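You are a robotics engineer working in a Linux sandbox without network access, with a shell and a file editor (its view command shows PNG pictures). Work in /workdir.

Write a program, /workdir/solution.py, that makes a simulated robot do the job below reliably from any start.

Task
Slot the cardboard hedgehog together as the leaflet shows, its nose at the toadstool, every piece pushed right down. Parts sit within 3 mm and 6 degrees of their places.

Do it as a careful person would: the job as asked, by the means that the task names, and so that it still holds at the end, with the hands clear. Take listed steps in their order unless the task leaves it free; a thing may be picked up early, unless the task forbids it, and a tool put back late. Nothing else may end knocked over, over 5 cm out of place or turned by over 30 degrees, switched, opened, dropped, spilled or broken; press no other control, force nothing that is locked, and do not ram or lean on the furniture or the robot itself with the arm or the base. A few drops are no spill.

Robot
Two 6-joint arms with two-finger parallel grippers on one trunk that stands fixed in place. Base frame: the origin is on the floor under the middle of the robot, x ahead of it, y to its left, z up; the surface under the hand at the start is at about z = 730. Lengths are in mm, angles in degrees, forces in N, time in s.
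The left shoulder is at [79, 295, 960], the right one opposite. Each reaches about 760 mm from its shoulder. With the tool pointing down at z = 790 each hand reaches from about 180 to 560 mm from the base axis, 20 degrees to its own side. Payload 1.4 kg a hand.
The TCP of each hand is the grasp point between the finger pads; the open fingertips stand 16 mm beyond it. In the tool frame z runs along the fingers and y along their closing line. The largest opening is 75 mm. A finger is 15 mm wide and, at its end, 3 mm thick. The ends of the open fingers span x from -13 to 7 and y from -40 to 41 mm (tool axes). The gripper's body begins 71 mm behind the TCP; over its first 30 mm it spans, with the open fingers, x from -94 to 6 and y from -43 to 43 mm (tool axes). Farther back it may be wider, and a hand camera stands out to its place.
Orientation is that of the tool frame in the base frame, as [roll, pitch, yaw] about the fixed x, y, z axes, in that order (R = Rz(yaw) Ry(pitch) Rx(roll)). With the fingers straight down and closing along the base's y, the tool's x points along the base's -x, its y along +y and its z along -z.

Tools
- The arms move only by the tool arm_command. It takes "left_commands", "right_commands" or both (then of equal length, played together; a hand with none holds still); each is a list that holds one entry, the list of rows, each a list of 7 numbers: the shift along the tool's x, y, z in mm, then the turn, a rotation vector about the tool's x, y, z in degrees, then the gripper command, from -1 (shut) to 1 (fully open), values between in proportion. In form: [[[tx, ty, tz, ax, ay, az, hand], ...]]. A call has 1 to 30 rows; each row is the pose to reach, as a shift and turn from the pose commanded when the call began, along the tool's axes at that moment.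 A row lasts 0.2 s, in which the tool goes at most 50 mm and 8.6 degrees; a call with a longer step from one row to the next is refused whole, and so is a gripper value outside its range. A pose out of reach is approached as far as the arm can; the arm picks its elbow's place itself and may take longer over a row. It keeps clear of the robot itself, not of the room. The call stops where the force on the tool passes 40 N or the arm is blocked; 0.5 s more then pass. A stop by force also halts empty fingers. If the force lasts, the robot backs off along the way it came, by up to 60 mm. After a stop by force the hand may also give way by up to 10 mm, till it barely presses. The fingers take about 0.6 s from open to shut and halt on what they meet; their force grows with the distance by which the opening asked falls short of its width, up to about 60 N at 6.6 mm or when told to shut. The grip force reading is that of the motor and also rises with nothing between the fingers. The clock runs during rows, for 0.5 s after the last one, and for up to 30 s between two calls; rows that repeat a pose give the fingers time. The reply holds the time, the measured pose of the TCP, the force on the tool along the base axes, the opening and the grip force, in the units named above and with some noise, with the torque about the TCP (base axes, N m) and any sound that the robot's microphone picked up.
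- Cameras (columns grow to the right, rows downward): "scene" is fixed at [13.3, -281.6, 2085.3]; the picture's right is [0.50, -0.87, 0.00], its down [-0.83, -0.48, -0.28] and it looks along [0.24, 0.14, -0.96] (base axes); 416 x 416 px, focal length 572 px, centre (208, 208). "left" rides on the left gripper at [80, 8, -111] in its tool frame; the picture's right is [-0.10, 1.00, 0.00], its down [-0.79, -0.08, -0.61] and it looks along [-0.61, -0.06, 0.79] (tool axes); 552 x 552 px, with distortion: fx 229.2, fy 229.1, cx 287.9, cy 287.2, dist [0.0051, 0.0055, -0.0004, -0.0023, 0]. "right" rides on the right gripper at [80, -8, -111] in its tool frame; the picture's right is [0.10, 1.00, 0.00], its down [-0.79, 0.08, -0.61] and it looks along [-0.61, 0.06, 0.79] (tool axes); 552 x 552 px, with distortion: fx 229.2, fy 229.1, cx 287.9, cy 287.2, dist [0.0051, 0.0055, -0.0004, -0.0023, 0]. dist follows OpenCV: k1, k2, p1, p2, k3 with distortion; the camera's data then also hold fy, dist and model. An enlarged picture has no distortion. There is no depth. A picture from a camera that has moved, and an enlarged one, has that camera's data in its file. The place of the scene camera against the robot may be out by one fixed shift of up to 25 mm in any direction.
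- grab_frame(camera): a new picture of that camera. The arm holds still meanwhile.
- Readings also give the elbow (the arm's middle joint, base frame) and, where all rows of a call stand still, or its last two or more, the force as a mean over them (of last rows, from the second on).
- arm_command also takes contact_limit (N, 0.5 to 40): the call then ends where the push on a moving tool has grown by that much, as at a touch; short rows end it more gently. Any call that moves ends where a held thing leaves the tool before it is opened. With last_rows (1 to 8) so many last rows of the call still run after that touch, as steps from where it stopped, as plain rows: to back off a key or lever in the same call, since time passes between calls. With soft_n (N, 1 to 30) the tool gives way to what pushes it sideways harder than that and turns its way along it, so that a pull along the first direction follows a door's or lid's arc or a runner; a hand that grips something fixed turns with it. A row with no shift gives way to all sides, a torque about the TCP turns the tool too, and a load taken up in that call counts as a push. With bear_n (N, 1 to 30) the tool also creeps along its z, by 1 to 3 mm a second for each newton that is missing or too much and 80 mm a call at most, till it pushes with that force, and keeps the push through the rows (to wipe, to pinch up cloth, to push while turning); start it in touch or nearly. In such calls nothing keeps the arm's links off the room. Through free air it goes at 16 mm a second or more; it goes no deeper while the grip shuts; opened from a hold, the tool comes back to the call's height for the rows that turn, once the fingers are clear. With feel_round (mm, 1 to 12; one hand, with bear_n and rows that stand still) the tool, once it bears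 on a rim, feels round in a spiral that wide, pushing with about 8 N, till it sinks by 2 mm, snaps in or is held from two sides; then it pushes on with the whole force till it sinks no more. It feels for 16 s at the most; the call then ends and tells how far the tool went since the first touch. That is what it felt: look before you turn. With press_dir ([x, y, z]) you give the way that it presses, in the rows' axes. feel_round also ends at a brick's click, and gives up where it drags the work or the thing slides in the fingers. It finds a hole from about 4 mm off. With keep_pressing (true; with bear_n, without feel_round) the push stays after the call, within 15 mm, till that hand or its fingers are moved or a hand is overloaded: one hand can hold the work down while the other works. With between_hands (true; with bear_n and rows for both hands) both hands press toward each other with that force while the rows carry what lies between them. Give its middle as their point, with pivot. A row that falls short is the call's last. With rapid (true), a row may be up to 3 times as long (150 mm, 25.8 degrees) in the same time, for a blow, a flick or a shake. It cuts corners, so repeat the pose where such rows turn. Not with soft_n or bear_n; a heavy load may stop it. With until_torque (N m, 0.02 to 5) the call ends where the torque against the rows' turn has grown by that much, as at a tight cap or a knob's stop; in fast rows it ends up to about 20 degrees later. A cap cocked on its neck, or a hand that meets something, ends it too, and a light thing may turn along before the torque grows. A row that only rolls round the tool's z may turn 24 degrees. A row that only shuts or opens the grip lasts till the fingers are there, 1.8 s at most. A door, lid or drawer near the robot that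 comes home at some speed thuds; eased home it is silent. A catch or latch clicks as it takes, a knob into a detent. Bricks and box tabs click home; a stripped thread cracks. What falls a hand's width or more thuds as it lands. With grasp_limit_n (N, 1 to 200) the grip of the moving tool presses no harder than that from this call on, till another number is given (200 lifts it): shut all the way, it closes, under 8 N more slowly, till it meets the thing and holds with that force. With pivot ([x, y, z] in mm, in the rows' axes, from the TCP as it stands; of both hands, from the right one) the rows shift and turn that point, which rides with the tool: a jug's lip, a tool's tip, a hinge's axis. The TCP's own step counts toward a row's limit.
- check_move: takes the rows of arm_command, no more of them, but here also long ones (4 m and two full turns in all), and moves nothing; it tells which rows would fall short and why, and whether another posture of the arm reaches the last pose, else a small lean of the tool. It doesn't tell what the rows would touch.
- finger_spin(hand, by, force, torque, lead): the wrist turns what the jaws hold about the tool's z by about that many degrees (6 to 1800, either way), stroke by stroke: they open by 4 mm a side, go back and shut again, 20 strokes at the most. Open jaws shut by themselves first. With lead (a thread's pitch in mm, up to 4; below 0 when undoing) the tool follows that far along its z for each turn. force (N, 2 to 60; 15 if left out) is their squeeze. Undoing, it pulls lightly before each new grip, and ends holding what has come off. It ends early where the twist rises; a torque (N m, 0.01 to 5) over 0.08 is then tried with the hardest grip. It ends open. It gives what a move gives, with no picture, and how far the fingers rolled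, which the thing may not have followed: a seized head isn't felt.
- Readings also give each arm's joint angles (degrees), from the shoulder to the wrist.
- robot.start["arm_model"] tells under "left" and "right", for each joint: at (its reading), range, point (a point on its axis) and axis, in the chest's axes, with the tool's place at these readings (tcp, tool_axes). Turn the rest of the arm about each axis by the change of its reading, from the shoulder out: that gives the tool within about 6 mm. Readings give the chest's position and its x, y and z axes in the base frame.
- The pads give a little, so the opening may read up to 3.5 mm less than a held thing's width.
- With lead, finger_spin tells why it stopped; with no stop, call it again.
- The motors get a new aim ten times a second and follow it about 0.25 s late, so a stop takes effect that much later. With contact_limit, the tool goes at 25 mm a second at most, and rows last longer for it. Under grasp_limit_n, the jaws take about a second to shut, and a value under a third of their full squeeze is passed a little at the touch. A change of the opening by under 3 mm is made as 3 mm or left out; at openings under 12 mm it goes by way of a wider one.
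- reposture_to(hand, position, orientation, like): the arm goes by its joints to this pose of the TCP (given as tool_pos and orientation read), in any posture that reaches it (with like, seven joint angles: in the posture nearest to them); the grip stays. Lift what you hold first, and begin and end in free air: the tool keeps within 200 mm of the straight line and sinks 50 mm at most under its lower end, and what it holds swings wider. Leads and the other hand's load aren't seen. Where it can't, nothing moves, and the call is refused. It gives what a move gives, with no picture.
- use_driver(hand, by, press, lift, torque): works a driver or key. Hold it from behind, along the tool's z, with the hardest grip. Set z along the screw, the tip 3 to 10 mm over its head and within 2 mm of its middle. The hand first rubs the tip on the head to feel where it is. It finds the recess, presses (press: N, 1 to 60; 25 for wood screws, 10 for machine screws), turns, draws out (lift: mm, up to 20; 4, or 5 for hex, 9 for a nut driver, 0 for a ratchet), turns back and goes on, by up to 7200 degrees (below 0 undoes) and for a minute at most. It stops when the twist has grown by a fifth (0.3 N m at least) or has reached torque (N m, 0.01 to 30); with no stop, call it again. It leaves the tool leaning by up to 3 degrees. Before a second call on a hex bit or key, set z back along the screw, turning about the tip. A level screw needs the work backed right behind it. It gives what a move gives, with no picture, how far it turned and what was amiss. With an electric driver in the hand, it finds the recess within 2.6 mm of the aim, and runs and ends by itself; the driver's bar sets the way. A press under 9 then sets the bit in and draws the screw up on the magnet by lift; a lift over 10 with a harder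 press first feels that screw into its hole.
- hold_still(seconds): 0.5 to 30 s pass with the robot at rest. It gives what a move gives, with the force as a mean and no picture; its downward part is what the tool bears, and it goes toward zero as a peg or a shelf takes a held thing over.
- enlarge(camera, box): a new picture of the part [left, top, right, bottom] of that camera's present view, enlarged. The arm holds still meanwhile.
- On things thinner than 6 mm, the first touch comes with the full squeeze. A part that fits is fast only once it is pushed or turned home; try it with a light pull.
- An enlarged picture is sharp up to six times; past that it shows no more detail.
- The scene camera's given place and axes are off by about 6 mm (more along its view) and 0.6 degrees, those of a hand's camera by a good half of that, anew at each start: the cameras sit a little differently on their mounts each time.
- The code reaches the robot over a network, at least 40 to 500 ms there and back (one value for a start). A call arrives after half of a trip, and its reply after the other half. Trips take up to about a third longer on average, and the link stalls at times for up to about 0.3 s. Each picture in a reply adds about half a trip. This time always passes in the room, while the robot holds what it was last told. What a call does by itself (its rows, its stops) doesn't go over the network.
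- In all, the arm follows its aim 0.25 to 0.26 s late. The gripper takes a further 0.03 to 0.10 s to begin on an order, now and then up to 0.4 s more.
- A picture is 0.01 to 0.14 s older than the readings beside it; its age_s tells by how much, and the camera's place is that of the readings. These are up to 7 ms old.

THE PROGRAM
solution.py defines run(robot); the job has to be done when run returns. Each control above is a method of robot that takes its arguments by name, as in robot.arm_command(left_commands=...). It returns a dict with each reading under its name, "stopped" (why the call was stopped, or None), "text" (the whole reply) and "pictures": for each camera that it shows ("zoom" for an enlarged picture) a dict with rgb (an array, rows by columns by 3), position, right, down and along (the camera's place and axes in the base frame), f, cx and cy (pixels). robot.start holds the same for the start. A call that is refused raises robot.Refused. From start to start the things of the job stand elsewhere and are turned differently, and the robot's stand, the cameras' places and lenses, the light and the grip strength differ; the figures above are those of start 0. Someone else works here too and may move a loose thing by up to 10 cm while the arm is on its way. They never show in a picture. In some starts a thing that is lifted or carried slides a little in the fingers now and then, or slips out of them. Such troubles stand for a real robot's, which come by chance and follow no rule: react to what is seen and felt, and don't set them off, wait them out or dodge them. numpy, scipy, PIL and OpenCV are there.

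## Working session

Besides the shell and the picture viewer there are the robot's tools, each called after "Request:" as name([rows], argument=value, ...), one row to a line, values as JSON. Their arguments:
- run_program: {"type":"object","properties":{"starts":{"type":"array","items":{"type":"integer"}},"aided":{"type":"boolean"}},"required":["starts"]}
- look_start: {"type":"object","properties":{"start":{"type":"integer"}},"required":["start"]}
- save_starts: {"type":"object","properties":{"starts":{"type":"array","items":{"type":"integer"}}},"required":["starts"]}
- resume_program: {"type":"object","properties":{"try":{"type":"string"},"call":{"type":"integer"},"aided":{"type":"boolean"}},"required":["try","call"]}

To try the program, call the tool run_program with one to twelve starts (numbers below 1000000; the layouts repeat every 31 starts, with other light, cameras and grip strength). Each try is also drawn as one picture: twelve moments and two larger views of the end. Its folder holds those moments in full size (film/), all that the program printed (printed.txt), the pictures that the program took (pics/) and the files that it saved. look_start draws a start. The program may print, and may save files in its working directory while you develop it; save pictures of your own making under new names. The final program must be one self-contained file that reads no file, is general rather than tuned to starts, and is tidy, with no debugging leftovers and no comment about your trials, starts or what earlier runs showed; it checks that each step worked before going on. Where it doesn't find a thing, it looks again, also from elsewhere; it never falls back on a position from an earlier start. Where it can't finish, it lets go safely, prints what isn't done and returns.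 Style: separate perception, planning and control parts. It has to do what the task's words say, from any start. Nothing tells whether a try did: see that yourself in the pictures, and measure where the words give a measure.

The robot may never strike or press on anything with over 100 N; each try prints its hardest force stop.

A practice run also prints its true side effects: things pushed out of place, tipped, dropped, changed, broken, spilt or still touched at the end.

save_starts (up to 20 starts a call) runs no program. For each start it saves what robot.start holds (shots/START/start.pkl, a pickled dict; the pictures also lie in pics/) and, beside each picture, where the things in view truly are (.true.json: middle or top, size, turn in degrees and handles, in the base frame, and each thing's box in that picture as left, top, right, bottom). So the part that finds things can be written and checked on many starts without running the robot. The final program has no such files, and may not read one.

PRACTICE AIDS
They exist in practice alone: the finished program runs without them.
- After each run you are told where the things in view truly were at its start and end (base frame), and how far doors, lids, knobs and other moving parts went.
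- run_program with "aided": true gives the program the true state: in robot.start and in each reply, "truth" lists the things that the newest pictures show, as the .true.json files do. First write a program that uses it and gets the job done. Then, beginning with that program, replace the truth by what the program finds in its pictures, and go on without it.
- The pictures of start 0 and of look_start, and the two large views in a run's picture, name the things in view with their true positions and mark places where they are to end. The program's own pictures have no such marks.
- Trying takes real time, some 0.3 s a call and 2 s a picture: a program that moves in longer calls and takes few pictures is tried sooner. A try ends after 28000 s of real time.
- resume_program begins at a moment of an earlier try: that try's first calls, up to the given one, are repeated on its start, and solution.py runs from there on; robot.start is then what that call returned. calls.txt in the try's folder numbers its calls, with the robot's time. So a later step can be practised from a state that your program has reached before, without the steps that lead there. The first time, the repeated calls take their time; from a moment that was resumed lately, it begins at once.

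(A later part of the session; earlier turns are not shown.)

```bash
cd /workdir; cat dev/c4_plan.py
```

```text
# ======================================================================================
# Planning
# ======================================================================================

DOWN = np.diag([-1.0, 1, -1])
PAD = np.array([(x, 0, z) for x in (-4.5, 0.5, 5.5) for z in (15, 11, 7, 4)])
OPEN_TO_TAKE, OPEN_TO_LEAVE = 22.0, 12.0
FAR = 15.0
ARMS_APART = 35.0

Plan = namedtuple("Plan", "score piece seat arm grip span", defaults=[CARD])
Handover = namedtuple("Handover", "score giving taking meeting")


class Piece:
    """One cardboard piece: its shape, where it is, and whether it has been seen right down in its seat."""

    def __init__(self, name, place):
        self.name, self.shape, self.pose = name, SHAPES[name], place
        self.seated = False


class Scene:
    """What is known of the things on the mat. The plinth is loose, and the seated pieces move with it."""

    def __init__(self):
        self.pieces, self.holders = [], []
        self.surroundings = [(block(260, 1000, 85), pose((-120, 0, 0)))]
        self.plinth, self.plinth_spread = np.eye(4), None

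    def on_mat(self, but=None):
        return self.holders + [(piece.shape, piece.pose) for piece in self.pieces if piece is not but]

    def things(self, but=None):
        return [(PLINTH, self.plinth)] + self.on_mat(but) + self.surroundings

    def empty_holders(self):
        return [(slab, place) for slab, place in self.holders
                if not any(same_spot(place, piece.pose) for piece in self.pieces)]

    def holder_seat(self, name, place):
        return Seat(name, inverse(self.plinth) @ place, HOLDER_HEIGHT)

    def missing(self):
        """The names of the pieces that the hedgehog still lacks."""
        return [seat.name for step in LEAFLET for seat in step][sum(piece.seated for piece in self.pieces):]

    def set_out(self, found):
        """Replaces the pieces that are not yet seated by those found, each of which stands in a holder."""
        self.pieces = [piece for piece in self.pieces if piece.seated] + [Piece(name, place) for name, place in found]
        self.holders += [(HOLDERS[name], place) for name, place in found
                         if not any(same_spot(place, at) for _, at in self.holders)]

    def move_plinth(self, place, spread):
        for piece in self.pieces:
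            if piece.seated:
                piece.pose = place @ inverse(self.plinth) @ piece.pose
        self.plinth, self.plinth_spread = place, np.hypot(spread, [0.08, 0.08, 0.04])

    def doubt_plinth(self, distance):
        self.plinth_spread = np.hypot(self.plinth_spread, np.array([1, 1, 0.4]) * distance)


def facing(position, yaw=0.0, tilt=0.0):
    """A hand that points down, tilted forward by 'tilt' towards the heading 'yaw'."""
    return pose(position, turn((0, 0, yaw)) @ turn((0, -tilt, 0)) @ DOWN)


def clearance(points, things):
    """How far each set of points in a stack keeps from the mat, the leaflet behind it and the things, up to FAR."""
    result = np.minimum(np.minimum(points[..., 2], 115 - 0.9 * points[..., 0] + 0.42 * points[..., 2]), FAR)
    flat, nearest = points.reshape(-1, 3), result.reshape(-1)
    for slab, place in things:
        corners = carry(place, np.stack(np.meshgrid(*zip(slab.low - FAR, slab.high + FAR)), -1).reshape(-1, 3))
        near = np.flatnonzero(flat[:, 2] < corners[:, 2].max())
        near = near[((flat[near] > corners.min(0)) & (flat[near] < corners.max(0))).all(1)]
        nearest[near] = np.minimum(nearest[near], slab.distance(carry(inverse(place), flat[near])))
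    return result.min(-1)


def arms_gap(arm, joints, other, other_joints):
    """For each posture of one arm, the least distance to any of the other arm's postures."""
    (a, a_radii), (b, b_radii) = arm.balls(joints), other.balls(other_joints)
    b, b_radii = b.reshape(-1, 3), np.tile(b_radii, b.size // 3 // len(b_radii))
    return (np.linalg.norm(a[..., None, :] - b, axis=-1) - a_radii[:, None] - b_radii).min((-1, -2))


def grips_on(shape, tilts):
    """Hand poses in a piece's frame with the pads just fully on its faces, and how awkward each is."""
    middle = shape.face_points(2, 0).mean(0)
    offsets = np.array([0, -1, 1, -2, 2, -3, 3]) * (4 if shape.high[0] < 100 else 14)
    depths = np.arange(-140.0, 10)
    grips, costs = [], []
    for yaw in (0, 180):
        for tilt in tilts:
            through = facing(middle, yaw, tilt)
            for offset in offsets:
                pads = PAD + np.stack([0 * depths + offset, 0 * depths, depths], 1)[:, None]
                covered = (shape.beside(carry(through, pads)) < -0.3).all(1)
                if covered.any():
                    grips.append(through @ pose((offset, 0, depths[covered.argmax()] + 1)))
                    aside = abs(carry(grips[-1], PAD.mean(0))[0] - middle[0])
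                    costs.append(0.04 * abs(tilt - 10) + 6 * aside / shape.high[0])
    return np.array(grips), np.array(costs)


def grips_across(piece):
    """Hand poses in a lying piece's frame with the fingertips at two opposite edges, each with their distance."""
    rim = carry(piece.pose, piece.shape.rim_points(1))
    slope = np.degrees(np.cross((0, 0, 1), piece.pose[:3, 1] * np.sign(piece.pose[2, 1])))
    for yaw, share in product(range(0, 360, 10), (0, 0.5, 1) if np.linalg.norm(slope) > 6 else (0,)):
        above = nudged(facing(rim.mean(0), yaw), np.r_[0, 0, 0, share * slope])
        points = carry(inverse(above), rim)
        for offset in range(-99, 100, 3):
            strips = [points[np.abs(points[:, 0] - offset - shift) < 4] for shift in (0, -2.5, 2.5)]
            if all(map(len, strips)):
                ends = np.array([strip[[strip[:, 1].argmin(), strip[:, 1].argmax()]] for strip in strips])
                _, span, step = np.ptp(ends[0], axis=0)
                if np.ptp(ends[..., 1], axis=0).max() < 1.3 and 15 < span < 66 and step < 0.5 * span:
                    tips = (offset, ends[0, :, 1].mean(), ends[0, :, 2].max() - 16)
                    yield from ((inverse(piece.pose) @ above @ pose(tips) @ pose((0, 0, z)), span) for z in (0, 1.5, 5))


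def opening_for(span):
    return OPEN_TO_TAKE if span == CARD else min(span + 10, 75)


def both_ways(seat):
    """A symmetric piece may go in either way round."""
    return [seat] if seat.name == "flank" else [seat, seat._replace(pose=seat.pose @ pose(rotation=(0, 0, 180)))]


def merits(arm, grips, stations, room):
    """How well each grip lets an arm take a piece through the stations, given the room that the hand has."""
    ease = arm.posture(np.array(stations)[:, None] @ grips)[1].min(0)
    return np.minimum(ease, 15) + ease / 50 + 2 * np.minimum(room, 3.5)


def plan_fitting(piece, seat, plinth, arms, things):
    """The best arm and grip to take a piece from where it stands to a seat."""
    grips, costs = grips_on(piece.shape, range(-20, 51, 5))
    room_to_take = clearance(carry(piece.pose @ grips, hand_points(OPEN_TO_TAKE)), things)
    plans = [Plan(-np.inf, piece, seat, None, None)]
    for way in both_ways(seat):
        target = plinth @ way.pose
        room = np.minimum(room_to_take, clearance(carry(target @ grips, hand_points(OPEN_TO_LEAVE)), things))
        usable = np.flatnonzero(room > 0.5)
        stations = [piece.pose, raised(piece.pose, 35), target, raised(target, seat.depth + 15)]
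        swing = np.linalg.norm(gap(piece.pose, target)[3:])
        for arm in arms if len(usable) else ():
            across = max(0, -arm.outward * (arm.calibration.kit @ piece.pose)[1, 3])
            score = merits(arm, grips[usable], stations, room[usable]) - costs[usable] - swing / 90 - across / 40
            plans.append(Plan(score.max(), piece, way, arm, grips[usable[score.argmax()]]))
    return max(plans, key=lambda plan: plan.score)


def plan_step(pieces, seats, arms, scene):
    """Shares out the pieces of one step of the leaflet among its seats."""
    table = {}
    for k, seat in enumerate(seats):
        earlier = [(SHAPES[s.name], scene.plinth @ s.pose) for s in seats[:k]]
        for piece in pieces:
            table[piece, k] = plan_fitting(piece, seat, scene.plinth, arms, scene.things(but=piece) + earlier)
    choices = [[table[piece, k] for k, piece in enumerate(order)]
               for order in permutations(pieces, min(len(pieces), len(seats)))]
    return max(choices, key=lambda plans: min(p.score for p in plans) + 0.1 * sum(p.score for p in plans))


def plan_detour(plan, arms, scene):
    """Where no grip reaches both a piece and its seat with ease: the plan to stand the piece in an empty holder
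    first, from which one does. None if that is no better."""
    piece, things = plan.piece, scene.things(but=plan.piece)
    best, least = None, plan.score + 4
    for slab, place in scene.empty_holders() if plan.score < 14 else ():
        if slab.high[0] < piece.shape.high[0] + 15:
            onward = plan_fitting(Piece(piece.name, place), plan.seat, scene.plinth, arms, things)
            if onward.score > least:
                first = plan_fitting(piece, scene.holder_seat(piece.name, place), scene.plinth, arms, things)
                if first.score > least:
                    best, least = first, min(first.score, onward.score)
    return best


def plan_lifts(piece, arm, things):
    """Plans to lift a stray piece by its faces or its edges, whichever way up; the best first."""
    holds = [(grip, CARD) for grip in grips_on(piece.shape, range(-180, 180, 15))[0]] + list(grips_across(piece))
    holds = [(grip, span) for grip, span in holds if (piece.pose @ grip)[2, 2] < -0.5]
    plans = []
    for grip, span in holds:
        room = clearance(carry(piece.pose @ grip, hand_points(opening_for(span))), things)
        bite = 5 if span == CARD else min(abs(carry(grip, (0, 0, 16))[1]), 5)
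        lever = np.linalg.norm(grip[::2, 3] - piece.shape.outline.mean(0))
        if room > 0.3:
            plans.append(Plan(min(room, 2) + bite - lever / 15, piece, None, arm, grip, span))
    grips = np.array([plan.grip for plan in plans]).reshape(-1, 4, 4)
    gains = merits(arm, grips, [piece.pose, raised(piece.pose, 45)], 0) if plans else []
    return sorted((plan._replace(score=plan.score + gain) for plan, gain in zip(plans, gains) if gain > 1),
                  key=lambda plan: -plan.score)


def plan_takings(piece, seats, arm, scene):
    """For each grip that suits one of the seats, the plan to stand the piece there."""
    grips, costs = grips_on(piece.shape, range(-20, 51, 10))
    best = {}
    for way in (way for seat in seats for way in both_ways(seat)):
        target = scene.plinth @ way.pose
        room = clearance(carry(target @ grips, hand_points(OPEN_TO_LEAVE)), scene.things(but=piece))
        scores = merits(arm, grips, [target, raised(target, way.depth + 15)], room) - costs
        for k in np.flatnonzero((room > 0.5) & (scores > 8)):
            if k not in best or scores[k] > best[k].score:
                best[k] = Plan(scores[k], piece, way, arm, grips[k])
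    return list(best.values())


def mat_in_view(hands):
    """For each hand pose, how much of the mat its camera sees from near enough, from 0 to 1 for plenty."""
    rays = lattice(*MAT, 40, 0).reshape(-1, 3) - carry(hands, [(80, 0, -111)])
    distance = np.linalg.norm(rays, axis=-1)
    ahead = (rays @ (hands[:, :3, :3] @ (-0.3, 0, 0.95))[..., None])[..., 0] / distance
    return np.minimum(((ahead > 0.8) & (distance < 380)).sum(1) / 20, 1)


def plan_handover(piece, seats, arms, scene):
    """How one arm can lift a stray piece and where it can hold it out, so that the other takes it
    with a grip that suits one of the seats. None if there is no way."""
    aloft, things, best = pose((-100, 0, 400)), scene.things(but=piece), None
    hands = np.array([facing((x, y, 190), heading, tilt) @ pose(rotation=(0, 0, roll)) for x, y, heading, tilt, roll in
                      product((-70, -10), (-50, 50), range(-90, 91, 30), (25, 45, 65), range(0, 360, 30))])
    for giver, taker in permutations(arms):
        lifts = plan_lifts(piece, giver, things)
        takings = plan_takings(piece, seats, taker, scene) if lifts else []
        if not takings:
            continue
        postures, ease = taker.posture(hands)
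        usable = (ease > 8) & (clearance(carry(hands, hand_points(0)), things) == FAR)
        fingers = carry(aloft @ np.array([plan.grip for plan in takings]), hand_points(OPEN_TO_TAKE + 8))
        for lift in lifts[:60:3]:
            held = aloft @ lift.grip
            room = clearance(fingers, hand_parts(held, lift.span + 12) + [(HAND_CAMERA, held)])
            scores = np.array([plan.score for plan in takings]) + np.minimum(room, 10) - 100 * (room < 3)
            taking = takings[scores.argmax()]
            meetings = hands[usable] @ inverse(taking.grip)
            others, other_ease = giver.posture(meetings @ lift.grip)
            worth = np.minimum(np.minimum(ease[usable], other_ease), 15)
            worth += 10 * np.minimum(mat_in_view(hands[usable]), mat_in_view(meetings @ lift.grip))
            for k in np.argsort(-worth)[:8]:
                apart = arms_gap(giver, others[k], taker, postures[usable][k])
                score = lift.score + scores.max() + worth[k] + min(apart, 10) / 2
                free = clearance(carry(meetings[k] @ lift.grip, hand_points(lift.span)), things) == FAR
                if free and other_ease[k] > 3 and scores.max() > 0 and (best is None or score > best.score):
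                    best = Handover(score, lift, taking, meetings[k])
                    best_info = (giver.side, round(lift.score,1), round(lift.span), round(taking.score,1), room[scores.argmax()].round(1), worth[k].round(1), apart.round(), others[k].round(), postures[usable][k].round())  #DEV
    LOG('handover', best and best_info)
    return best


def joint_path(corners, spacing=3.0):
    """Postures in even steps from the first corner through the others."""
    path = [corners[0]]
    for a, b in zip(corners, corners[1:]):
        count = int(np.ceil(np.abs(b - a).max() / spacing))
        path += [a + (b - a) * k / count for k in range(1, count + 1)]


def plan_route(arm, goal, body, things, other):
    """A way through joint space to the posture 'goal' that keeps the points 'body', which ride on the hand,
    clear of the things, the arm clear of the other one, and the elbow bent. It rises straight up from its start
    and sinks straight down to its end, by as little as will do. None if there is no such way."""
    ends = np.array([arm.joints, goal])
    hands = arm.hand_at(ends)
    end_room = clearance(carry(hands, body), things)
    least_gap = min(ARMS_APART + 10, arms_gap(arm, ends, other, other.joints).min() - 2)
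    least_bend = min(40, ends[:, 2].min() - 2)
    best, levels = None, range(60, 331, 30)
    for heights in [(0, 0), *zip(levels, levels), *permutations(levels[::2], 2)]:
        lifts = np.maximum(heights - hands[:, 2, 3], 0)
        above = arm.posture(np.array([raised(hand, lift) for hand, lift in zip(hands, lifts)]), ends)[0]
        path = joint_path([ends[0], *above, goal], 1.5)
        along = arm.hand_at(path)
        apart = np.linalg.norm(along[:, None, :2, 3] - hands[:, :2, 3], axis=-1)
        wanted = np.minimum(FAR - 1, (end_room - 1.5 + 0.2 * apart).min(1))
        closest = arms_gap(arm, path, other, other.joints).min()
        lack = max((wanted - clearance(carry(along, body), things)).max(),
                   (least_gap - closest) / 3, (least_bend - path[:, 2].min()) / 4)
        if lack <= 0:
            return path
        if lack < 6 and closest > min(ARMS_APART, least_gap) - 3 and (best is None or lack < best[0]):
            best = lack, path


def looking_at(point, heading, elevation, distance):
    """The hand whose camera sees a point in the clear part of its picture, beside the fingers."""
    hand = facing((0, 0, 0), heading, 90 - elevation - 12)
    sight = turn((0, 0, heading)) @ turn((0, elevation, 0))[:, 0]
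    hand[:3, 3] = point - distance * sight - hand[:3, :3] @ (80, 0, -111)
    return hand


def plan_overview(arm, point, elevation):
    """The posture from which an arm looks down on a point, as nearly at the given elevation as it can."""
    options = [(heading, elevation + steeper, distance) for heading in range(-45, 46, 15)
               for steeper in (6, 0, -6, -12, -18) for distance in (370, 330)]
    postures, ease = arm.posture(np.array([looking_at(np.asarray(point, float), *option) for option in options]))
    cost = np.abs(np.array(options) - (0, elevation, 370)) @ [0.02, 0.1, 0.01]
    return postures[(np.minimum(ease, 5) - cost).argmax()]


def plan_posts(arm, subjects, things, other, other_postures):
    """Postures from which an arm sees the faces of the subjects, (shape, pose, blockers), the best first.
    Each comes with the worth of its view, from 0 (edge-on, hidden or far off) to 1."""
    middle = np.mean([carry(place, (shape.low + shape.high) / 2) for shape, place, _ in subjects], 0)
    hands = np.array([looking_at(middle, heading, elevation, distance) for heading in range(-120, 121, 15)
                      for elevation in (35, 45, 55) for distance in (270, 350, 420)])
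    postures, ease = arm.posture(hands)
    room = arms_gap(arm, postures, other, other_postures)
    usable = (ease > 5) & (room > ARMS_APART) & (hands[:, 2, 3] > 150)
    posts = []
    for hand, posture, free in zip(hands[usable], postures[usable], room[usable]):
        if clearance(carry(hand, hand_points(0)), things) < FAR:
            continue
        eye = carry(hand, (80, 0, -111))
        worth = []
        for shape, place, blockers in subjects:
            local = carry(inverse(place), eye)
            rim = shape.rim_points(8) + (0, np.sign(local[1]) * shape.half, 0)
            slant = abs(local[1]) / np.linalg.norm(local)
            worth.append(np.sqrt(unblocked(eye, carry(place, rim), blockers, 0.5).mean()) * min(slant, 0.6) / 0.6)
        worth = np.array(worth) * np.interp(np.linalg.norm(eye - middle), (350, 420), (1, 0.45))
        cost = np.linalg.norm(eye - middle) / 1600 + np.abs(posture - arm.joints).max() / 600 + max(60 - free, 0) / 200
        posts.append((min(worth) + 0.3 * np.mean(worth) - cost, posture, min(worth)))
    return [post[1:] for post in sorted(posts, key=lambda post: -post[0])]
```

```bash
cd /workdir; cat dev/c5_arm.py dev/c7_run.py
```

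```text
# ======================================================================================
# Control: one arm
# ======================================================================================


class Trouble(Exception):
    """A step did not work."""


class Calibration:
    """Where an arm's camera truly is in the kit frame at given motor angles. The unknowns are the
    joints' offsets, the camera's seat and the kit's place; every located picture refines them."""
    SPREAD = np.array([2.5] * 6 + [4, 4, 4, 0.5, 0.5, 0.5, 25, 25, 8, 0.2, 0.2, 4])

    def __init__(self, chain, seat, kit):
        self.chain, self.nominal_seat, self.nominal_kit = chain, seat, kit
        self.sightings = []
        self.values, self.covariance = np.zeros(18), np.diag(self.SPREAD ** 2)
        self.offsets, self.seat, self.kit = self.unpacked(self.values)

    def unpacked(self, values):
        return values[:6], nudged(self.nominal_seat, values[6:12]), nudged(self.nominal_kit, values[12:])

    def camera(self, joints):
        return inverse(self.kit) @ self.chain.links(joints + self.offsets)[0] @ self.seat

    def joints(self, camera, near, limits):
        """The motor angles that put the camera at a pose, and by how much they miss it."""
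        tool = self.kit @ camera @ inverse(self.seat)
        joints, miss = self.chain.solve(tool, near + self.offsets, limits + self.offsets[:, None])
        return joints - self.offsets, miss

    def model(self, values, postures):
        offsets, seat, kit = self.unpacked(values)
        return inverse(kit) @ self.chain.links(postures + offsets)[0] @ seat

    def learn(self, joints, camera):
        """Refits the model, and lets the camera's seat take up what is left over at this posture."""
        self.sightings = [s for s in self.sightings if np.abs(s[0] - joints).max() > 6][-19:] + [(joints, camera)]
        postures, cameras = map(np.array, zip(*self.sightings))
        self.values, _, self.covariance = robust_fit(
            lambda values: (gap(self.model(values, postures), cameras) * [1, 1, 1, 5, 5, 5]).ravel(),
            18, 2.0, self.SPREAD, self.values, rounds=3)
        self.offsets, self.seat, self.kit = self.unpacked(self.values)
        self.seat = self.seat @ inverse(self.camera(joints)) @ camera

    def doubt(self, joints):
        """By how many mm what the camera sees at this posture may be out of place."""
        postures = np.array([self.sightings[-1][0], joints])
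        back = np.linalg.inv(self.model(self.values, postures))
        spots = np.array([carry(back @ self.model(self.values + error, postures), [(0, -130, 270)])
                          for error in np.linalg.cholesky(self.covariance).T])
        return 3 + 1.5 * np.linalg.norm(spots[:, 1] - spots[:, 0])


class Arm:
    """Moves an arm's hand to poses in the kit frame, and takes its pictures."""
    STIFFNESS = np.radians([80, 80, 80, 10, 10, 10]) * 1000
    FRICTION = np.array([0.17, 0.2, 0.1, 0.1, 0.15, 0.15])
    PLAY = 0.1
    STRAIGHT_ELBOW = 22.0
    PARKING = np.array([-25.0, 0, 105, 60, 90, 0])

    def __init__(self, robot, side, kit):
        self.robot, self.side = robot, side
        self.chain = Chain(robot.start, side)
        self.limits = self.chain.limits + [2, -2]
        self.limits[2, 0] = self.STRAIGHT_ELBOW
        self.heading, self.bias, self.slack = np.zeros(6), np.zeros(6), 0.0
        self.note(robot.start)
        self.aim, self.width = self.joints, self.opening
        self.lens = View(robot.start["pictures"][side])
        self.mount = inverse(self.tool) @ self.lens.reported
        self.outward = 1 if side == "left" else -1
        self.calibration = Calibration(self.chain, self.mount, kit)
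        self.fingers = inverse(self.mount)
        self.gains = 1

    def note(self, reply):
        """Takes in the readings; those of the tool's pose are finer than those of the joints."""
        rotation = Rotation.from_euler("xyz", reply[self.side + "_orientation"], degrees=True).as_matrix()
        self.tool = pose(reply[self.side + "_tool_pos"], rotation)
        rough = np.array(reply[self.side + "_joint angles"])[self.chain.used]
        self.joints = self.chain.solve(self.tool, rough, self.chain.limits + [-5, 5])[0]
        self.joints[0] += self.slack
        self.opening = reply[self.side + "_opening"]
        self.force = reply[self.side + "_wrist_force"]  #DEV

    def hand_at(self, joints):
        return self.calibration.camera(joints) @ self.fingers

    @property
    def hand(self):
        return self.hand_at(self.joints)

    def posture(self, hands, near=None):
        """The joint angles for hand poses, and how well they keep from the limits (negative: out of reach).
        A nearly straight elbow counts most, because the hand then follows the motors poorly."""
        if near is None:
            towards = (self.calibration.kit @ hands)[..., :3, 3] - self.chain.points[0]
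            near = np.tile([0.0, 40, 80, 45, 90, 0], hands.shape[:-2] + (1,))
            near[..., 0] = -self.outward * np.degrees(np.arctan2(towards[..., 1], towards[..., 0]))
        joints, miss = self.calibration.joints(hands @ inverse(self.fingers), near, self.limits)
        unsure = 2 * self.calibration.offsets
        above = (joints - self.limits[:, 0] + np.minimum(unsure, 0)) * (1, 1, 0.3, 1, 1, 1)
        below = self.limits[:, 1] - joints - np.maximum(unsure, 0)
        return joints, np.maximum(np.minimum(above, below).min(-1), 0) - miss

    def balls(self, joints):
        """Spheres that cover the arm in the base frame: centres and radii."""
        tool, _, points = self.chain.links(joints)
        shoulder, elbow, wrist = (points[..., k, None, :] for k in (1, 2, 3))
        shares = np.linspace(0.2, 1, 5)[:, None]
        hand = carry(tool, [(-44, 0, -165), (-44, 0, -100), (65, 0, -120), (-18, 0, -38), (0, 0, 0)])
        centres = np.concatenate([shoulder + shares * (elbow - shoulder), elbow + shares * (wrist - elbow), hand], -2)
        return centres, np.array([45] * 10 + [50, 68, 48, 45, 20])

    def play(self, aims, widths=None):
        """Sends the motors through postures, one for each row, with the fingers at the widths."""
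        widths = np.broadcast_to(np.minimum(self.width if widths is None else widths, 75), len(aims))
        for first in range(0, len(aims), 30):
            part, openings = np.array(aims[first:first + 30]), widths[first:first + 30]
            steps = inverse(self.chain.links(self.aim)[0]) @ self.chain.links(part)[0]
            rows = np.c_[steps[:, :3, 3], turn_of(steps[:, :3, :3]), openings / 37.5 - 1]
            try:
                reply = self.robot.arm_command(**{self.side + "_commands": [rows.tolist()]})
            except self.robot.Refused as reason:
                raise Trouble(f"a move of the {self.side} arm was refused: {reason}") from reason
            self.note(reply)
            self.aim, self.width = part[-1], openings[-1]
            LOG('     J', self.side[0], len(part), self.joints.round(1), (self.aim - self.joints).round(1), np.round(self.force))
            if reply["stopped"] or np.abs(self.aim - self.joints).max() > 9:
                LOG('STOPPED', reply["stopped"], (self.aim - self.joints).round(1))
                self.aim = self.joints
                raise Trouble(f"the {self.side} arm was held up ({reply['stopped'] or 'it lags behind its aim'})")

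    def follow(self, postures, width=None, bends=None, rest=1):
        """Goes through postures, each aimed a little beyond to overcome the joints' friction.
        What a move without load falls short is added to the aims that follow."""
        aims = []
        for step, posture in zip(np.diff([self.joints, *postures], axis=0), postures):
            self.heading = np.clip(self.heading + 16 * step, -1, 1)
            self.slack = np.clip(self.slack - step[0], -self.PLAY, self.PLAY)
            aims.append(posture + self.bias + self.heading * self.FRICTION)
        aims = list(np.array(aims) + (0 if bends is None else bends))
        self.play(self.within_row_limits(aims) + aims[-1:] * rest, width)
        if bends is None:
            if np.abs(self.aim - self.bias - self.joints).max() > 1:
                self.play([self.aim] * 3)
            self.bias = np.clip(0.9 * self.bias + 0.4 * np.clip(postures[-1] - self.joints, -0.6, 0.6), -1.5, 1.5)

    def within_row_limits(self, aims):
        rows, last = [], self.aim
        for aim in aims:
            step = gap(*self.chain.links(np.array([last, aim]))[0])
            count = int(max(np.linalg.norm(step[:3]) / 42, np.linalg.norm(step[3:]) / 7.5)) + 1
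            rows += [last + (aim - last) * k / count for k in range(1, count + 1)]
            last = aim
        return rows

    def trace(self, hands, forces=None, point=None, width=None, rest=1):
        """Takes the hand through poses. It pushes with the forces, through a point fixed to the hand."""
        hands = np.array(hands)
        postures, ease = self.posture(hands, self.joints)
        if ease.min() < -3:
            raise Trouble(f"the {self.side} arm can't reach far enough")
        bends = None
        if forces is not None:
            to_base = self.calibration.kit[:3, :3].T
            forces, levers = np.array(forces, float) @ to_base, hands[:, :3, :3] @ point @ to_base
            wrenches = np.c_[np.degrees(forces), np.cross(levers, forces)]
            bends = (wrenches[:, None] @ self.chain.forward(postures)[1])[:, 0] / self.STIFFNESS
        self.follow(postures, width, bends, rest)

    def move(self, goal, pace=25.0, width=None, rest=1):
        """Moves the hand in a straight line, by 'pace' mm a row."""
        start = self.hand
        step = gap(start, goal)
        count = int(max(np.linalg.norm(step[:3]) / pace, np.linalg.norm(step[3:]) / 6)) + 1
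        self.trace([between(start, goal, k / count) for k in range(1, count + 1)], width=width, rest=rest)

    def travel(self, path, width=None):
        """Runs along a planned route, slowly at both ends."""
        steps = gap(*(self.hand_at(part) for part in (path[:-1], path[1:])))
        sizes = np.maximum(np.linalg.norm(steps[:, :3], axis=1), 5 * np.linalg.norm(steps[:, 3:], axis=1))
        length = np.r_[0, np.cumsum(sizes + 1e-6)]
        shares = np.linspace(0, 1, int(length[-1] / 22) + 3)[1:]
        marks = length[-1] * (shares - 0.7 * np.sin(2 * np.pi * shares) / (2 * np.pi))
        self.follow(np.stack([np.interp(marks, length, column) for column in path.T], 1), width)

    def grip(self, width):
        self.play([self.aim] * 5, width)

    def pinch(self):
        """Shuts the fingers in stages, so that the arm has time to centre itself on the card."""
        self.play([self.aim] * 8, [15, 11.5, 8, 4.5, 0, 0, 0, 0])

    @property
    def holds_card(self):
        return self.width == 0 and 2.5 < self.opening < 6.5

    def shift_frame(self, origin):
        """Starts the calibration afresh, in a kit frame that stands at the pose 'origin' in the present one."""
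        self.calibration = Calibration(self.chain, self.mount, self.calibration.kit @ origin)

    def picture(self, focus=None):
        """A picture, enlarged on the points 'focus' if given, with the camera's pose as the calibration has it."""
        if focus is None:
            view = View(self.robot.grab_frame(camera=self.side)["pictures"][self.side])
        else:
            pixels = np.clip(self.lens.project(focus, self.calibration.camera(self.joints))[0], 0, self.lens.size)
            half = np.clip(np.ptp(pixels, axis=0).max() / 2 + 12, 46, 170)
            middle = np.clip((pixels.min(0) + pixels.max(0)) / 2, half, self.lens.size - half)
            box = np.r_[middle - half, middle + half].tolist()
            view = View(self.robot.enlarge(camera=self.side, box=box)["pictures"]["zoom"])
        view.pose = self.calibration.camera(self.joints)
        view.tint(self.gains)
        return view



def run(robot):
    builder = Builder(robot)
    try:
        builder.get_ready()
        for seats in LEAFLET:
            for k in range(len(seats)):
                builder.fill(seats[k:])
    except Trouble as trouble:
        print(f"Stopped, because {trouble}.")
    try:
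        builder.withdraw()
    except Trouble as trouble:
        print(f"The hands are not parked, because {trouble}.")
    missing = builder.scene.missing()
    print("Not fitted: " + ", ".join(missing) if missing else "The hedgehog is complete.")
```

```bash
cd /workdir; cat dev/c6_build.py
```

```text
# ======================================================================================
# Control: the job
# ======================================================================================

AROUND_PLINTH = rectangle(-15, 0, 85, 140, 10)
LEAN = 8.0
GOOD_VIEW = 0.5
AHEAD = (450, 0, 750)  # Where the search for the plinth begins, in the base frame.


class Builder:
    """Gets both arms' bearings, keeps track of the scene, and has the leaflet's seats filled."""

    def __init__(self, robot):
        self.arms = [Arm(robot, side, pose(AHEAD)) for side in ("left", "right")]
        self.scene = Scene()

    def other(self, arm):
        return self.arms[arm is self.arms[0]]

    def hands(self):
        return [part for arm in self.arms for part in hand_parts(arm.hand, arm.opening)]

    def look(self, arm, focus=None):
        """Takes a picture, and corrects the arm's calibration and the plinth's place by it.
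        Gives the picture, or None if it doesn't show where it was taken."""
        scene, view, doubt = self.scene, arm.picture(focus), min(arm.calibration.doubt(arm.joints), 30)
        guess = view.pose  #DEV
        fix = locate_camera(view, doubt, scene.plinth, scene.plinth_spread, scene.on_mat() + self.hands())
        if not fix:
            LOG(arm.side, 'look UNSOUND', round(doubt,1))
            keep(f'bad{len(OUT):03d}',view,(guess,doubt,scene.plinth,scene.plinth_spread,scene.on_mat() + self.hands()))
            return None if focus is None else self.look(arm)
        LOG(arm.side, 'look', gap(guess, view.pose).round(1), 'doubt', round(doubt,1), round(np.linalg.norm(carry(guess,(0,-130,270))-carry(view.pose,(0,-130,270))),1), fix.rim_count, fix.grid_count, round(fix.rim_agreement,2), round(fix.grid_agreement,2), gap(np.eye(4), fix.plinth)[[0,1,5]].round(1))
        arm.calibration.learn(arm.joints, view.pose)
        scene.move_plinth(fix.plinth, fix.spread)
        return view

    def look_at_plinth(self, arm):
        return self.look(arm, carry(self.scene.plinth, AROUND_PLINTH))

    def go(self, arm, posture, width=None, piece=None):
        """Takes an arm to a posture, round the things and the other arm."""
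        body = hand_points(max(arm.opening, width or 0))
        if piece:
            body = np.r_[body, carry(inverse(arm.hand) @ piece.pose, piece.shape.rim_points(5))]
        path = plan_route(arm, posture, body, self.scene.things(but=piece), self.other(arm))
        if path is None:
            raise Trouble(f"the {arm.side} arm finds no free way")
        arm.travel(path, width)

    def park(self, arm, piece=None):
        if np.abs(arm.joints - arm.PARKING).max() > 2:
            self.go(arm, arm.PARKING, piece=piece)

    def search_plinth(self, arm):
        """Looks from several places till the plinth is in a picture. Gives that picture, with its pose
        taken from the plinth, and where the plinth stands in the arm's kit frame."""
        for x, y in ((20, 40), (20, -100), (20, 200), (-80, 40), (120, 40)):
            self.go(arm, plan_overview(arm, (x, y * arm.outward, 0), 64), 75)
            view = arm.picture()
            guess = view.pose
            fixes = [camera_by_plinth(view, guess, 30, pose(rotation=(0, 0, yaw))) for yaw in (0, 180)]
            fix = max(fixes, key=lambda f: f.rim_count)
            LOG('search', arm.side, x, y, fix[3:], gap(guess, fix.camera).round(1), arm.joints.round())
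            if fix.rim_count > 220 and fix.rim_agreement > 0.8:
                view.pose = inverse(fix.plinth) @ fix.camera
                return view, guess @ inverse(view.pose)
        raise Trouble("the plinth is nowhere to be seen")

    def find_bearings(self, arm):
        """Ties an arm's calibration to the kit. The first arm to do so also lays the kit frame on the mat's grid."""
        scene = self.scene
        view, seen_at = self.search_plinth(arm)
        arm.gains = white_balance(view)
        view.tint(arm.gains)
        first = scene.plinth_spread is None
        if first:
            scene.move_plinth(pose((*-grid_crossing(view), 0)), np.array([1.5, 1.5, 0.5]))
        origin = level(seen_at) @ inverse(scene.plinth)
        for shifted in self.arms if first else [arm]:
            shifted.shift_frame(origin)
        arm.calibration.learn(arm.joints, scene.plinth @ view.pose)
        if not self.look(arm):
            raise Trouble("the mat's grid can't be made out")

    def gauge_fingers(self, arm):
        """Finds where the fingers truly are before the arm's camera, with the bright plinth behind them."""
        for x in (-60, -45, -75):
            self.go(arm, arm.posture(facing(self.scene.plinth[:3, 3] + (x, 30 * arm.outward, 130), 0, 10))[0], 75)
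            self.look(arm)
            focus = carry(arm.hand, finger_edges(75)[0])
            shots = [(arm.picture(focus), arm.opening)]
            arm.grip(24)
            fingers, share = locate_fingers(shots + [(arm.picture(focus), arm.opening)], arm.fingers)
            LOG('fingers',gap(arm.fingers,fingers).round(2),share)
            if share > 0.6:
                arm.fingers = fingers
                return
        raise Trouble(f"the {arm.side} fingers can't be made out")

    def overviews(self, arm, shift):
        """Pictures from above one half of the mat, each with what the hands hide in it."""
        sights = []
        for y, elevation in ((40, 78), (40, 48), (130, 64), (220, 64), (310, 64)):
            self.go(arm, plan_overview(arm, (-60, (y + shift) * arm.outward, 0), elevation - abs(shift) / 5), 75)
            sights.append((self.look(arm), self.hands()))
        self.park(arm)
        return [sight for sight in sights if sight[0]]

    def survey(self):
        """Finds the pieces that are still to be fitted; looks from further places while any is missing."""
        scene, sights = self.scene, []
        wanted, last_seen = scene.missing(), [(piece.name, piece.pose) for piece in scene.pieces]
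        for shift in (0, 45, -30):
            for arm in self.arms:
                sights += self.overviews(arm, shift)
            built = [(PLINTH, scene.plinth)] + [(piece.shape, piece.pose) for piece in scene.pieces if piece.seated]
            found, left_over = recognise(wanted, sights, built, last_seen)
            LOG('survey', len(sights), len(found), [(n, gap(np.eye(4), inverse(scene.plinth) @ p)[[0,1,5]].round().astype(int).tolist()) for n, p in found])
            for k,(v,bl) in enumerate(sights): keep(f'ov_{len(OUT):03d}',v,(scene.plinth,bl))
            if len(found) == len(wanted):
                break
        scene.set_out(found)
        scene.surroundings = [(DECK[0], inverse(between(*(arm.calibration.kit for arm in self.arms), 0.5)) @ DECK[1])]
        if len(found) < len(wanted):  # A missing piece may stand on any footprint that is left over.
            scene.surroundings += [(block(length + 10, 10, 80), place) for place, length, _ in left_over]

    def measure(self, piece, arms, spread, shifts=()):
        """Refines a piece's pose by close-ups, trying it also as shifted along its own axes.
        Gives the share of its outline that each picture showed."""
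        corners = carry(piece.pose, piece.shape.rim_points(20))
        sights = [(arm.picture(corners), self.scene.things(but=piece) + self.hands()) for arm in arms]
        before = piece.pose  #DEV
        fits = [locate_piece(piece.shape, sights, piece.pose @ pose(shift), spread) for shift in ((0, 0, 0), *shifts)]
        piece.pose, shares = max(fits, key=lambda fit: sum(fit[1]) + 0.12 * (fit is fits[0]))
        LOG('measure', piece.name, gap(np.eye(4), inverse(before) @ piece.pose).round(1), np.round(shares, 2), [(gap(np.eye(4), inverse(before) @ p)[:3].round(1).tolist(), np.round(s, 2).tolist()) for p, s in fits if np.abs(gap(p, piece.pose)[:3]).max() > 1])
        for k,(v,bl) in enumerate(sights): keep(f'{len(OUT):03d}_{piece.name}',v,(piece.name,piece.pose,before,spread,bl))
        return shares

    def get_ready(self):
        for arm in self.arms:
            self.park(arm)
        for arm in self.arms:
            self.find_bearings(arm)
            self.park(arm)
        self.survey()
        for arm in self.arms:
            self.gauge_fingers(arm)
            self.park(arm)

    def plan(self, seats):
        name = seats[0].name
        pieces = [piece for piece in self.scene.pieces if piece.name == name and not piece.seated]
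        if not pieces:
            raise Trouble(f"no {name} stands on the mat")
        plan = plan_step(pieces, seats, self.arms, self.scene)[0]
        if plan.arm is None:
            raise Trouble(f"there is no room to grip the {name}")
        LOG('=====', plan.piece.name, plan.arm.side, round(plan.score,1), carry(plan.grip,(0,0,16)).round(), plan.grip[:3,2].round(2))
        return plan

    def fill(self, seats):
        """Fills the first of the seats that are left in a step of the leaflet. After a mishap it starts afresh."""
        for tries_left in (3, 2, 1, 0):
            fitting = None
            try:
                plan = self.plan(seats)
                detour = plan_detour(plan, self.arms, self.scene) if tries_left > 1 else None
                fitting = Fitting(self, detour or plan)
                if detour:
                    LOG('DETOUR', detour.arm.side, round(detour.score,1), detour.seat.pose[:3,3].round(), detour.grip[:3,2].round(2))
                    fitting.move_over()
                    fitting = Fitting(self, self.plan(seats))
                return fitting.run()
            except Trouble as trouble:
                LOG('MISHAP', trouble)
                if fitting:
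                    fitting.abandon()
                if not tries_left:
                    raise
                print(f"Trying again, because {trouble}.")
            self.withdraw()
            self.scene.doubt_plinth(3.0)
            self.survey()

    def withdraw(self):
        """Parks both arms, the one further from the plinth first unless the other is in its way."""
        near, far = sorted(self.arms, key=lambda arm: np.linalg.norm(arm.hand[:3, 3]))
        with suppress(Trouble):
            self.park(far)
        self.park(near)
        self.park(far)


class Fitting:
    """The way of one piece from its holder to its seat: one arm carries it while the other watches."""

    def __init__(self, builder, plan):
        self.builder, self.scene = builder, builder.scene
        self.piece, self.seat, self.arm, self.grip = plan.piece, plan.seat, plan.arm, plan.grip
        self.watcher = builder.other(plan.arm)
        self.home, self.engaged = plan.piece.pose, False

    @property
    def target(self):
        return self.scene.plinth @ self.seat.pose

    def offset(self):
        """Where the held piece is in its seat's frame, as the hand tells it."""
        self.piece.pose = self.arm.hand @ inverse(self.grip)
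        return gap(np.eye(4), inverse(self.target) @ self.piece.pose)

    def sense(self):
        self.offset()
        self.builder.look(self.arm)
        LOG('  at', self.offset().round(1), self.arm.force)
        return self.offset()

    def steer(self, keys):
        """Takes the held piece through (pose, force) pairs in its seat's frame."""
        self.arm.trace([self.target @ place @ self.grip for place, _ in keys],
                       [self.target[:3, :3] @ force for _, force in keys], inverse(self.grip)[:3, 3])
        LOG('  steered', self.offset().round(1), self.arm.force)
        return self.offset()

    def post_watcher(self, sweep, least_worth=0.0, elsewhere=False):
        """Stands the idle arm where it sees the piece go in and keeps clear of the working arm's postures 'sweep'.
        Tells whether there is such a place with a view that is good enough."""
        watcher, shape, things = self.watcher, self.piece.shape, self.scene.things(but=self.piece)
        hover = raised(self.target, self.seat.depth + 16)
        subjects = [(shape, hover, things + hand_parts(hover @ self.grip, CARD)), (shape, self.target, things)]
        posts = [post for post, worth in plan_posts(watcher, subjects, self.scene.things(), self.arm, sweep)
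                 if worth >= least_worth and not (elsewhere and np.abs(post - watcher.joints).max() < 15)]
        for posture in posts[:6]:
            path = plan_route(watcher, posture, hand_points(watcher.opening), self.scene.things(), self.arm)
            if path is not None:
                watcher.travel(path, width=OPEN_TO_LEAVE)
                LOG('post', watcher.side, watcher.hand[:3,3].round(), watcher.hand[:3,2].round(2), watcher.joints.round())
                self.builder.look(watcher)
                return True
        return False

    def take(self):
        """Picks the piece up from where it stands."""
        builder, arm, piece = self.builder, self.arm, self.piece
        builder.go(arm, arm.posture(raised(piece.pose, 45) @ self.grip)[0], OPEN_TO_TAKE)
        builder.look(arm)
        spread = [1.2, 1, 0.3, 1, 0.3, min(1.2, 60 / piece.shape.high[0])]
        if builder.measure(piece, [arm], spread, [(0, 2, 0), (0, -2, 0)])[0] < 0.25:
            raise Trouble(f"the {piece.name} isn't seen where it stood")
        self.engaged = True
        arm.move(raised(piece.pose, 8) @ self.grip, pace=10)
        builder.look(arm)
        arm.move(piece.pose @ self.grip, pace=4)
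        arm.pinch()
        if not arm.holds_card:
            raise Trouble(f"the fingers missed the {piece.name}")
        builder.look(arm)
        LOG('took', gap(self.grip, inverse(piece.pose) @ arm.hand).round(1), arm.opening, arm.force)
        self.grip = held_flat(inverse(piece.pose) @ arm.hand)
        arm.move(raised(arm.hand, 35), pace=5)
        self.confirm_hold()

    def confirm_hold(self):
        if not self.arm.holds_card:
            raise Trouble(f"the {self.piece.name} has slipped out of the fingers")

    def bring(self):
        """Carries the piece to just above its seat."""
        self.offset()
        hover = raised(self.target, self.seat.depth + 16)
        self.builder.go(self.arm, self.arm.posture(hover @ self.grip)[0], piece=self.piece)
        self.offset()

    def check_grip(self):
        """Measures how the piece sits in the fingers, and where the plinth is; tells whether that worked."""
        self.confirm_hold()
        self.scene.doubt_plinth(1.0)
        self.builder.look_at_plinth(self.watcher)
        for slide in (2, 6):
            self.sense()
            shares = self.builder.measure(self.piece, [self.watcher, self.arm], [slide, 0.5, slide, 0.3, slide, 0.3])
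            if shares[0] > 0.35 and shares[1] > 0.2:
                self.grip = inverse(self.piece.pose) @ self.arm.hand
                return True
        self.offset()
        return False

    def enter_tabs(self, shove):
        """Tabs have no lead-in across the card. So the piece leans, dips one edge into the slot, slides that
        edge on to the slot's wall, where it drops in, and only then stands up."""
        depth, body, things = self.seat.depth, hand_points(CARD), self.scene.things(but=self.piece)

        def leaning(way, y, z, lean=LEAN):
            return pose((0, y, z), (-way * lean, 0, 0))

        def room(way):
            hand = self.target @ leaning(way, 0, depth - 4) @ self.grip
            ease = self.arm.posture(hand)[1]
            return clearance(carry(hand, body), things) + min(ease, 10) + ease / 100

        way = max((1, -1), key=room)
        self.line_up(leaning(way, -1.5 * way, depth + 4))
        self.glide(leaning(way, -1.5 * way, depth + 0.5))
        at = self.steer([(leaning(way, way * (3.5 * k - 1.5), depth - 1.5 * k), (0, way * shove * k, -push))
                         for k in (0, 0.35, 0.7, 1, 1) for push in (0.5, 0.5, 2, 2)])
        wags = 0.6 * np.sin(np.arange(10) * np.pi / 3)
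        return self.steer([(leaning(way, way * (1 - k), at[2] * (1 - k), LEAN * max(1 - 1.5 * k, 0)),
                            (wag, way * shove * (1 - k), -2)) for k, wag in zip(np.linspace(0.1, 1, 10), wags)])

    def glide(self, place):
        """Moves the held piece freely to a pose in its seat's frame."""
        self.arm.move(self.target @ place @ self.grip, pace=3)
        LOG('  glided', place[:3,3].round(1), self.offset().round(1), self.arm.force)
        return self.offset()

    def line_up(self, place):
        """Brings the held piece to a pose in its seat's frame, as closely as the arm allows."""
        for _ in range(5):
            for _ in range(3):
                if np.abs(self.glide(place)[:2] - place[:2, 3]).max() < 0.7:
                    break
            if np.abs(self.sense()[:2] - place[:2, 3]).max() < 1.1:
                break

    def enter_slots(self, aside):
        """Crossing slots have flared mouths, which guide the piece on its way straight down. 'aside' shifts
        the aim along the card. Where the piece catches, it circles under a light push, but not on an overhang:
        there any push tips the hedgehog and carries the slot outward, so the aim lies a little that way."""
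        depth, outward = self.seat.depth, 0.6 * overhang(self.seat.pose)
        circle = [(x, y, -1) for x, y in arc(aside, 0, 2.5, range(0, 721, 60))] + [(aside, 0, -2)]
        self.line_up(pose((aside, outward, depth + 4)))
        for height in np.linspace(depth - 3, 2, round(depth / 6)):
            at = self.glide(pose((aside, outward, height)))
            if at[2] > height + 3 and outward:
                at = self.glide(pose((aside, outward, height)))
            elif at[2] > height + 3:
                at = self.steer([(pose((x, y, at[2] + z)), (0, 0, -1)) for x, y, z in circle])
            if at[2] > height + 3:
                break
        return at

    def push_home(self, at):
        """Pushes the piece down where it has entered; tells whether it sits right down.
        On an overhang it only has to be well into its slots, and its own weight does the rest."""
        if self.seat.pose[2, 3] > PLINTH_TOP and overhang(self.seat.pose):
            at = self.sense()
            return at[2] < 5 and abs(at[1]) < 2
        self.steer([(pose((*at[:2], at[2] * share)), (0, 0, -push))
                    for share, push in ((0.5, 1.5), (0, 1.5), (0, 3.5), (0, 3.5))])
        self.scene.doubt_plinth(2.0)
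        at = self.sense()
        self.steer([(pose(at[:3]), (0, 0, -push)) for push in (2, 0.5)])
        return -4.5 < at[2] < 2 and np.abs(at[:2]).max() < 5

    def insert(self):
        """Gets the held piece down into its seat, lifting it and measuring afresh where that fails."""
        depth = self.seat.depth
        for attempt, aside in enumerate((0, 0, 2.5, -2.5, 0)):
            if not self.check_grip():
                LOG('REPOST')
                sweep = self.arm.posture(np.array([self.piece.pose, self.target]) @ self.grip)[0]
                self.post_watcher(sweep, elsewhere=True)
                continue
            at = self.enter_tabs(0.9 + 0.3 * attempt) if self.seat.pose[2, 3] < PLINTH_TOP else self.enter_slots(aside)
            if at[2] < depth / 2 and self.push_home(at):
                return
            LOG('RETRY')
            self.scene.doubt_plinth(3.0)
            self.lift_clear()
        raise Trouble(f"the {self.piece.name} won't go in")

    def lift_clear(self):
        lift = self.seat.depth + 14 - self.offset()[2]
        if lift > 2:
            self.arm.move(raised(self.arm.hand, lift), pace=4)
            self.offset()

    def let_go(self):
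        """Opens the fingers so that they keep clear of both the piece and its neighbours, and lifts the hand off."""
        things = self.scene.things(but=self.piece)

        def room(width):
            return min((width - CARD) / 2, clearance(carry(self.arm.hand, hand_points(width)), things))

        self.arm.grip(max((OPEN_TO_LEAVE, 16, 20), key=room))
        self.arm.move(raised(self.arm.hand, 45), pace=7)
        self.engaged = False

    def sits_right(self):
        """Looks whether the piece, now free, is right down in its seat."""
        self.piece.pose = self.target
        self.scene.doubt_plinth(1.0)
        self.builder.look_at_plinth(self.watcher)
        self.builder.look(self.arm)
        self.piece.pose = self.target
        shares = self.builder.measure(self.piece, [self.watcher, self.arm], [0.7, 0.5, 2, 0.7, 1, 0.5], [(0, 0, 6)])
        off = gap(self.target, self.piece.pose)
        LOG('SITS', self.piece.name, off.round(1), np.round(shares, 2))
        return max(shares) > 0.25 and off[2] < 3 and np.abs(off[3:]).max() < 6

    def run(self):
        """Fits the piece. Where the carrying arm's way leaves the watcher no good view, that one comes after it.
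        A piece that doesn't sit right once it is free is taken up and fitted again."""
        arm, piece = self.arm, self.piece
        stations = [piece.pose, raised(piece.pose, 60), raised(self.target, self.seat.depth + 40), self.target]
        stations = arm.posture(np.array(stations) @ self.grip)[0]
        posted = self.post_watcher(joint_path([arm.joints, stations[1], *stations], 8), GOOD_VIEW)
        if not posted:
            self.builder.park(self.watcher)
        for _ in range(3):
            self.take()
            self.bring()
            posted = posted or self.post_watcher(joint_path([arm.joints, stations[-1]], 8))
            if not posted:
                raise Trouble("there is no place to watch from")
            try:
                self.insert()
            except Trouble:
                if arm.holds_card:
                    raise
            self.let_go()
            if self.sits_right():
                piece.pose, piece.seated = self.target, True
                return
        raise Trouble(f"the {piece.name} doesn't sit right")

    def set_down(self):
        """Stands the held piece in the holder that is its seat for now."""
        self.bring()
        for attempt in range(4):
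            self.lift_clear()
            self.sense()
            if self.enter_tabs(1.5 + 0.5 * attempt)[2] < HOLDER_HEIGHT / 2:
                break
        self.let_go()
        self.piece.pose = self.target

    def move_over(self):
        """Takes the piece from its holder to another."""
        self.builder.park(self.watcher)
        self.take()
        self.set_down()

    def lay_down(self):
        """Lowers the held piece till it all but touches what lies beneath it, and lets go."""
        self.offset()
        body = np.r_[carry(self.arm.hand, hand_points(CARD)), carry(self.piece.pose, self.piece.shape.rim_points(5))]
        drops = np.arange(2.0, 400, 2)
        free = clearance(body - drops[:, None, None] * (0, 0, 1), self.scene.things(but=self.piece)) > 2
        self.arm.move(raised(self.arm.hand, 2 - drops[free.argmin()]), pace=10)
        self.let_go()

    def abandon(self):
        """Frees the hand after a mishap. A piece that it holds goes back into its holder, if need be by way
        of the arm's parking place; failing that, it is laid down."""
        for attempt in range(3):
            with suppress(Trouble):
                if self.arm.holds_card:
                    self.lift_clear()
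                    self.builder.park(self.watcher)
                    if attempt:
                        self.builder.park(self.arm, self.piece)
                    self.seat = self.scene.holder_seat(self.piece.name, self.home)
                    self.set_down()
                elif self.engaged:
                    self.let_go()
        if self.arm.holds_card:
            self.lay_down()
        self.piece.pose = self.home


def held_flat(grip):
    """The grip with the piece lying flat between the pads."""
    across = grip[:3, 1] * np.sign(grip[1, 1])
    return pose(grip[:3, 3] * (1, 0, 1), turn(np.degrees(np.cross(across, (0, 1, 0)))) @ grip[:3, :3])
```

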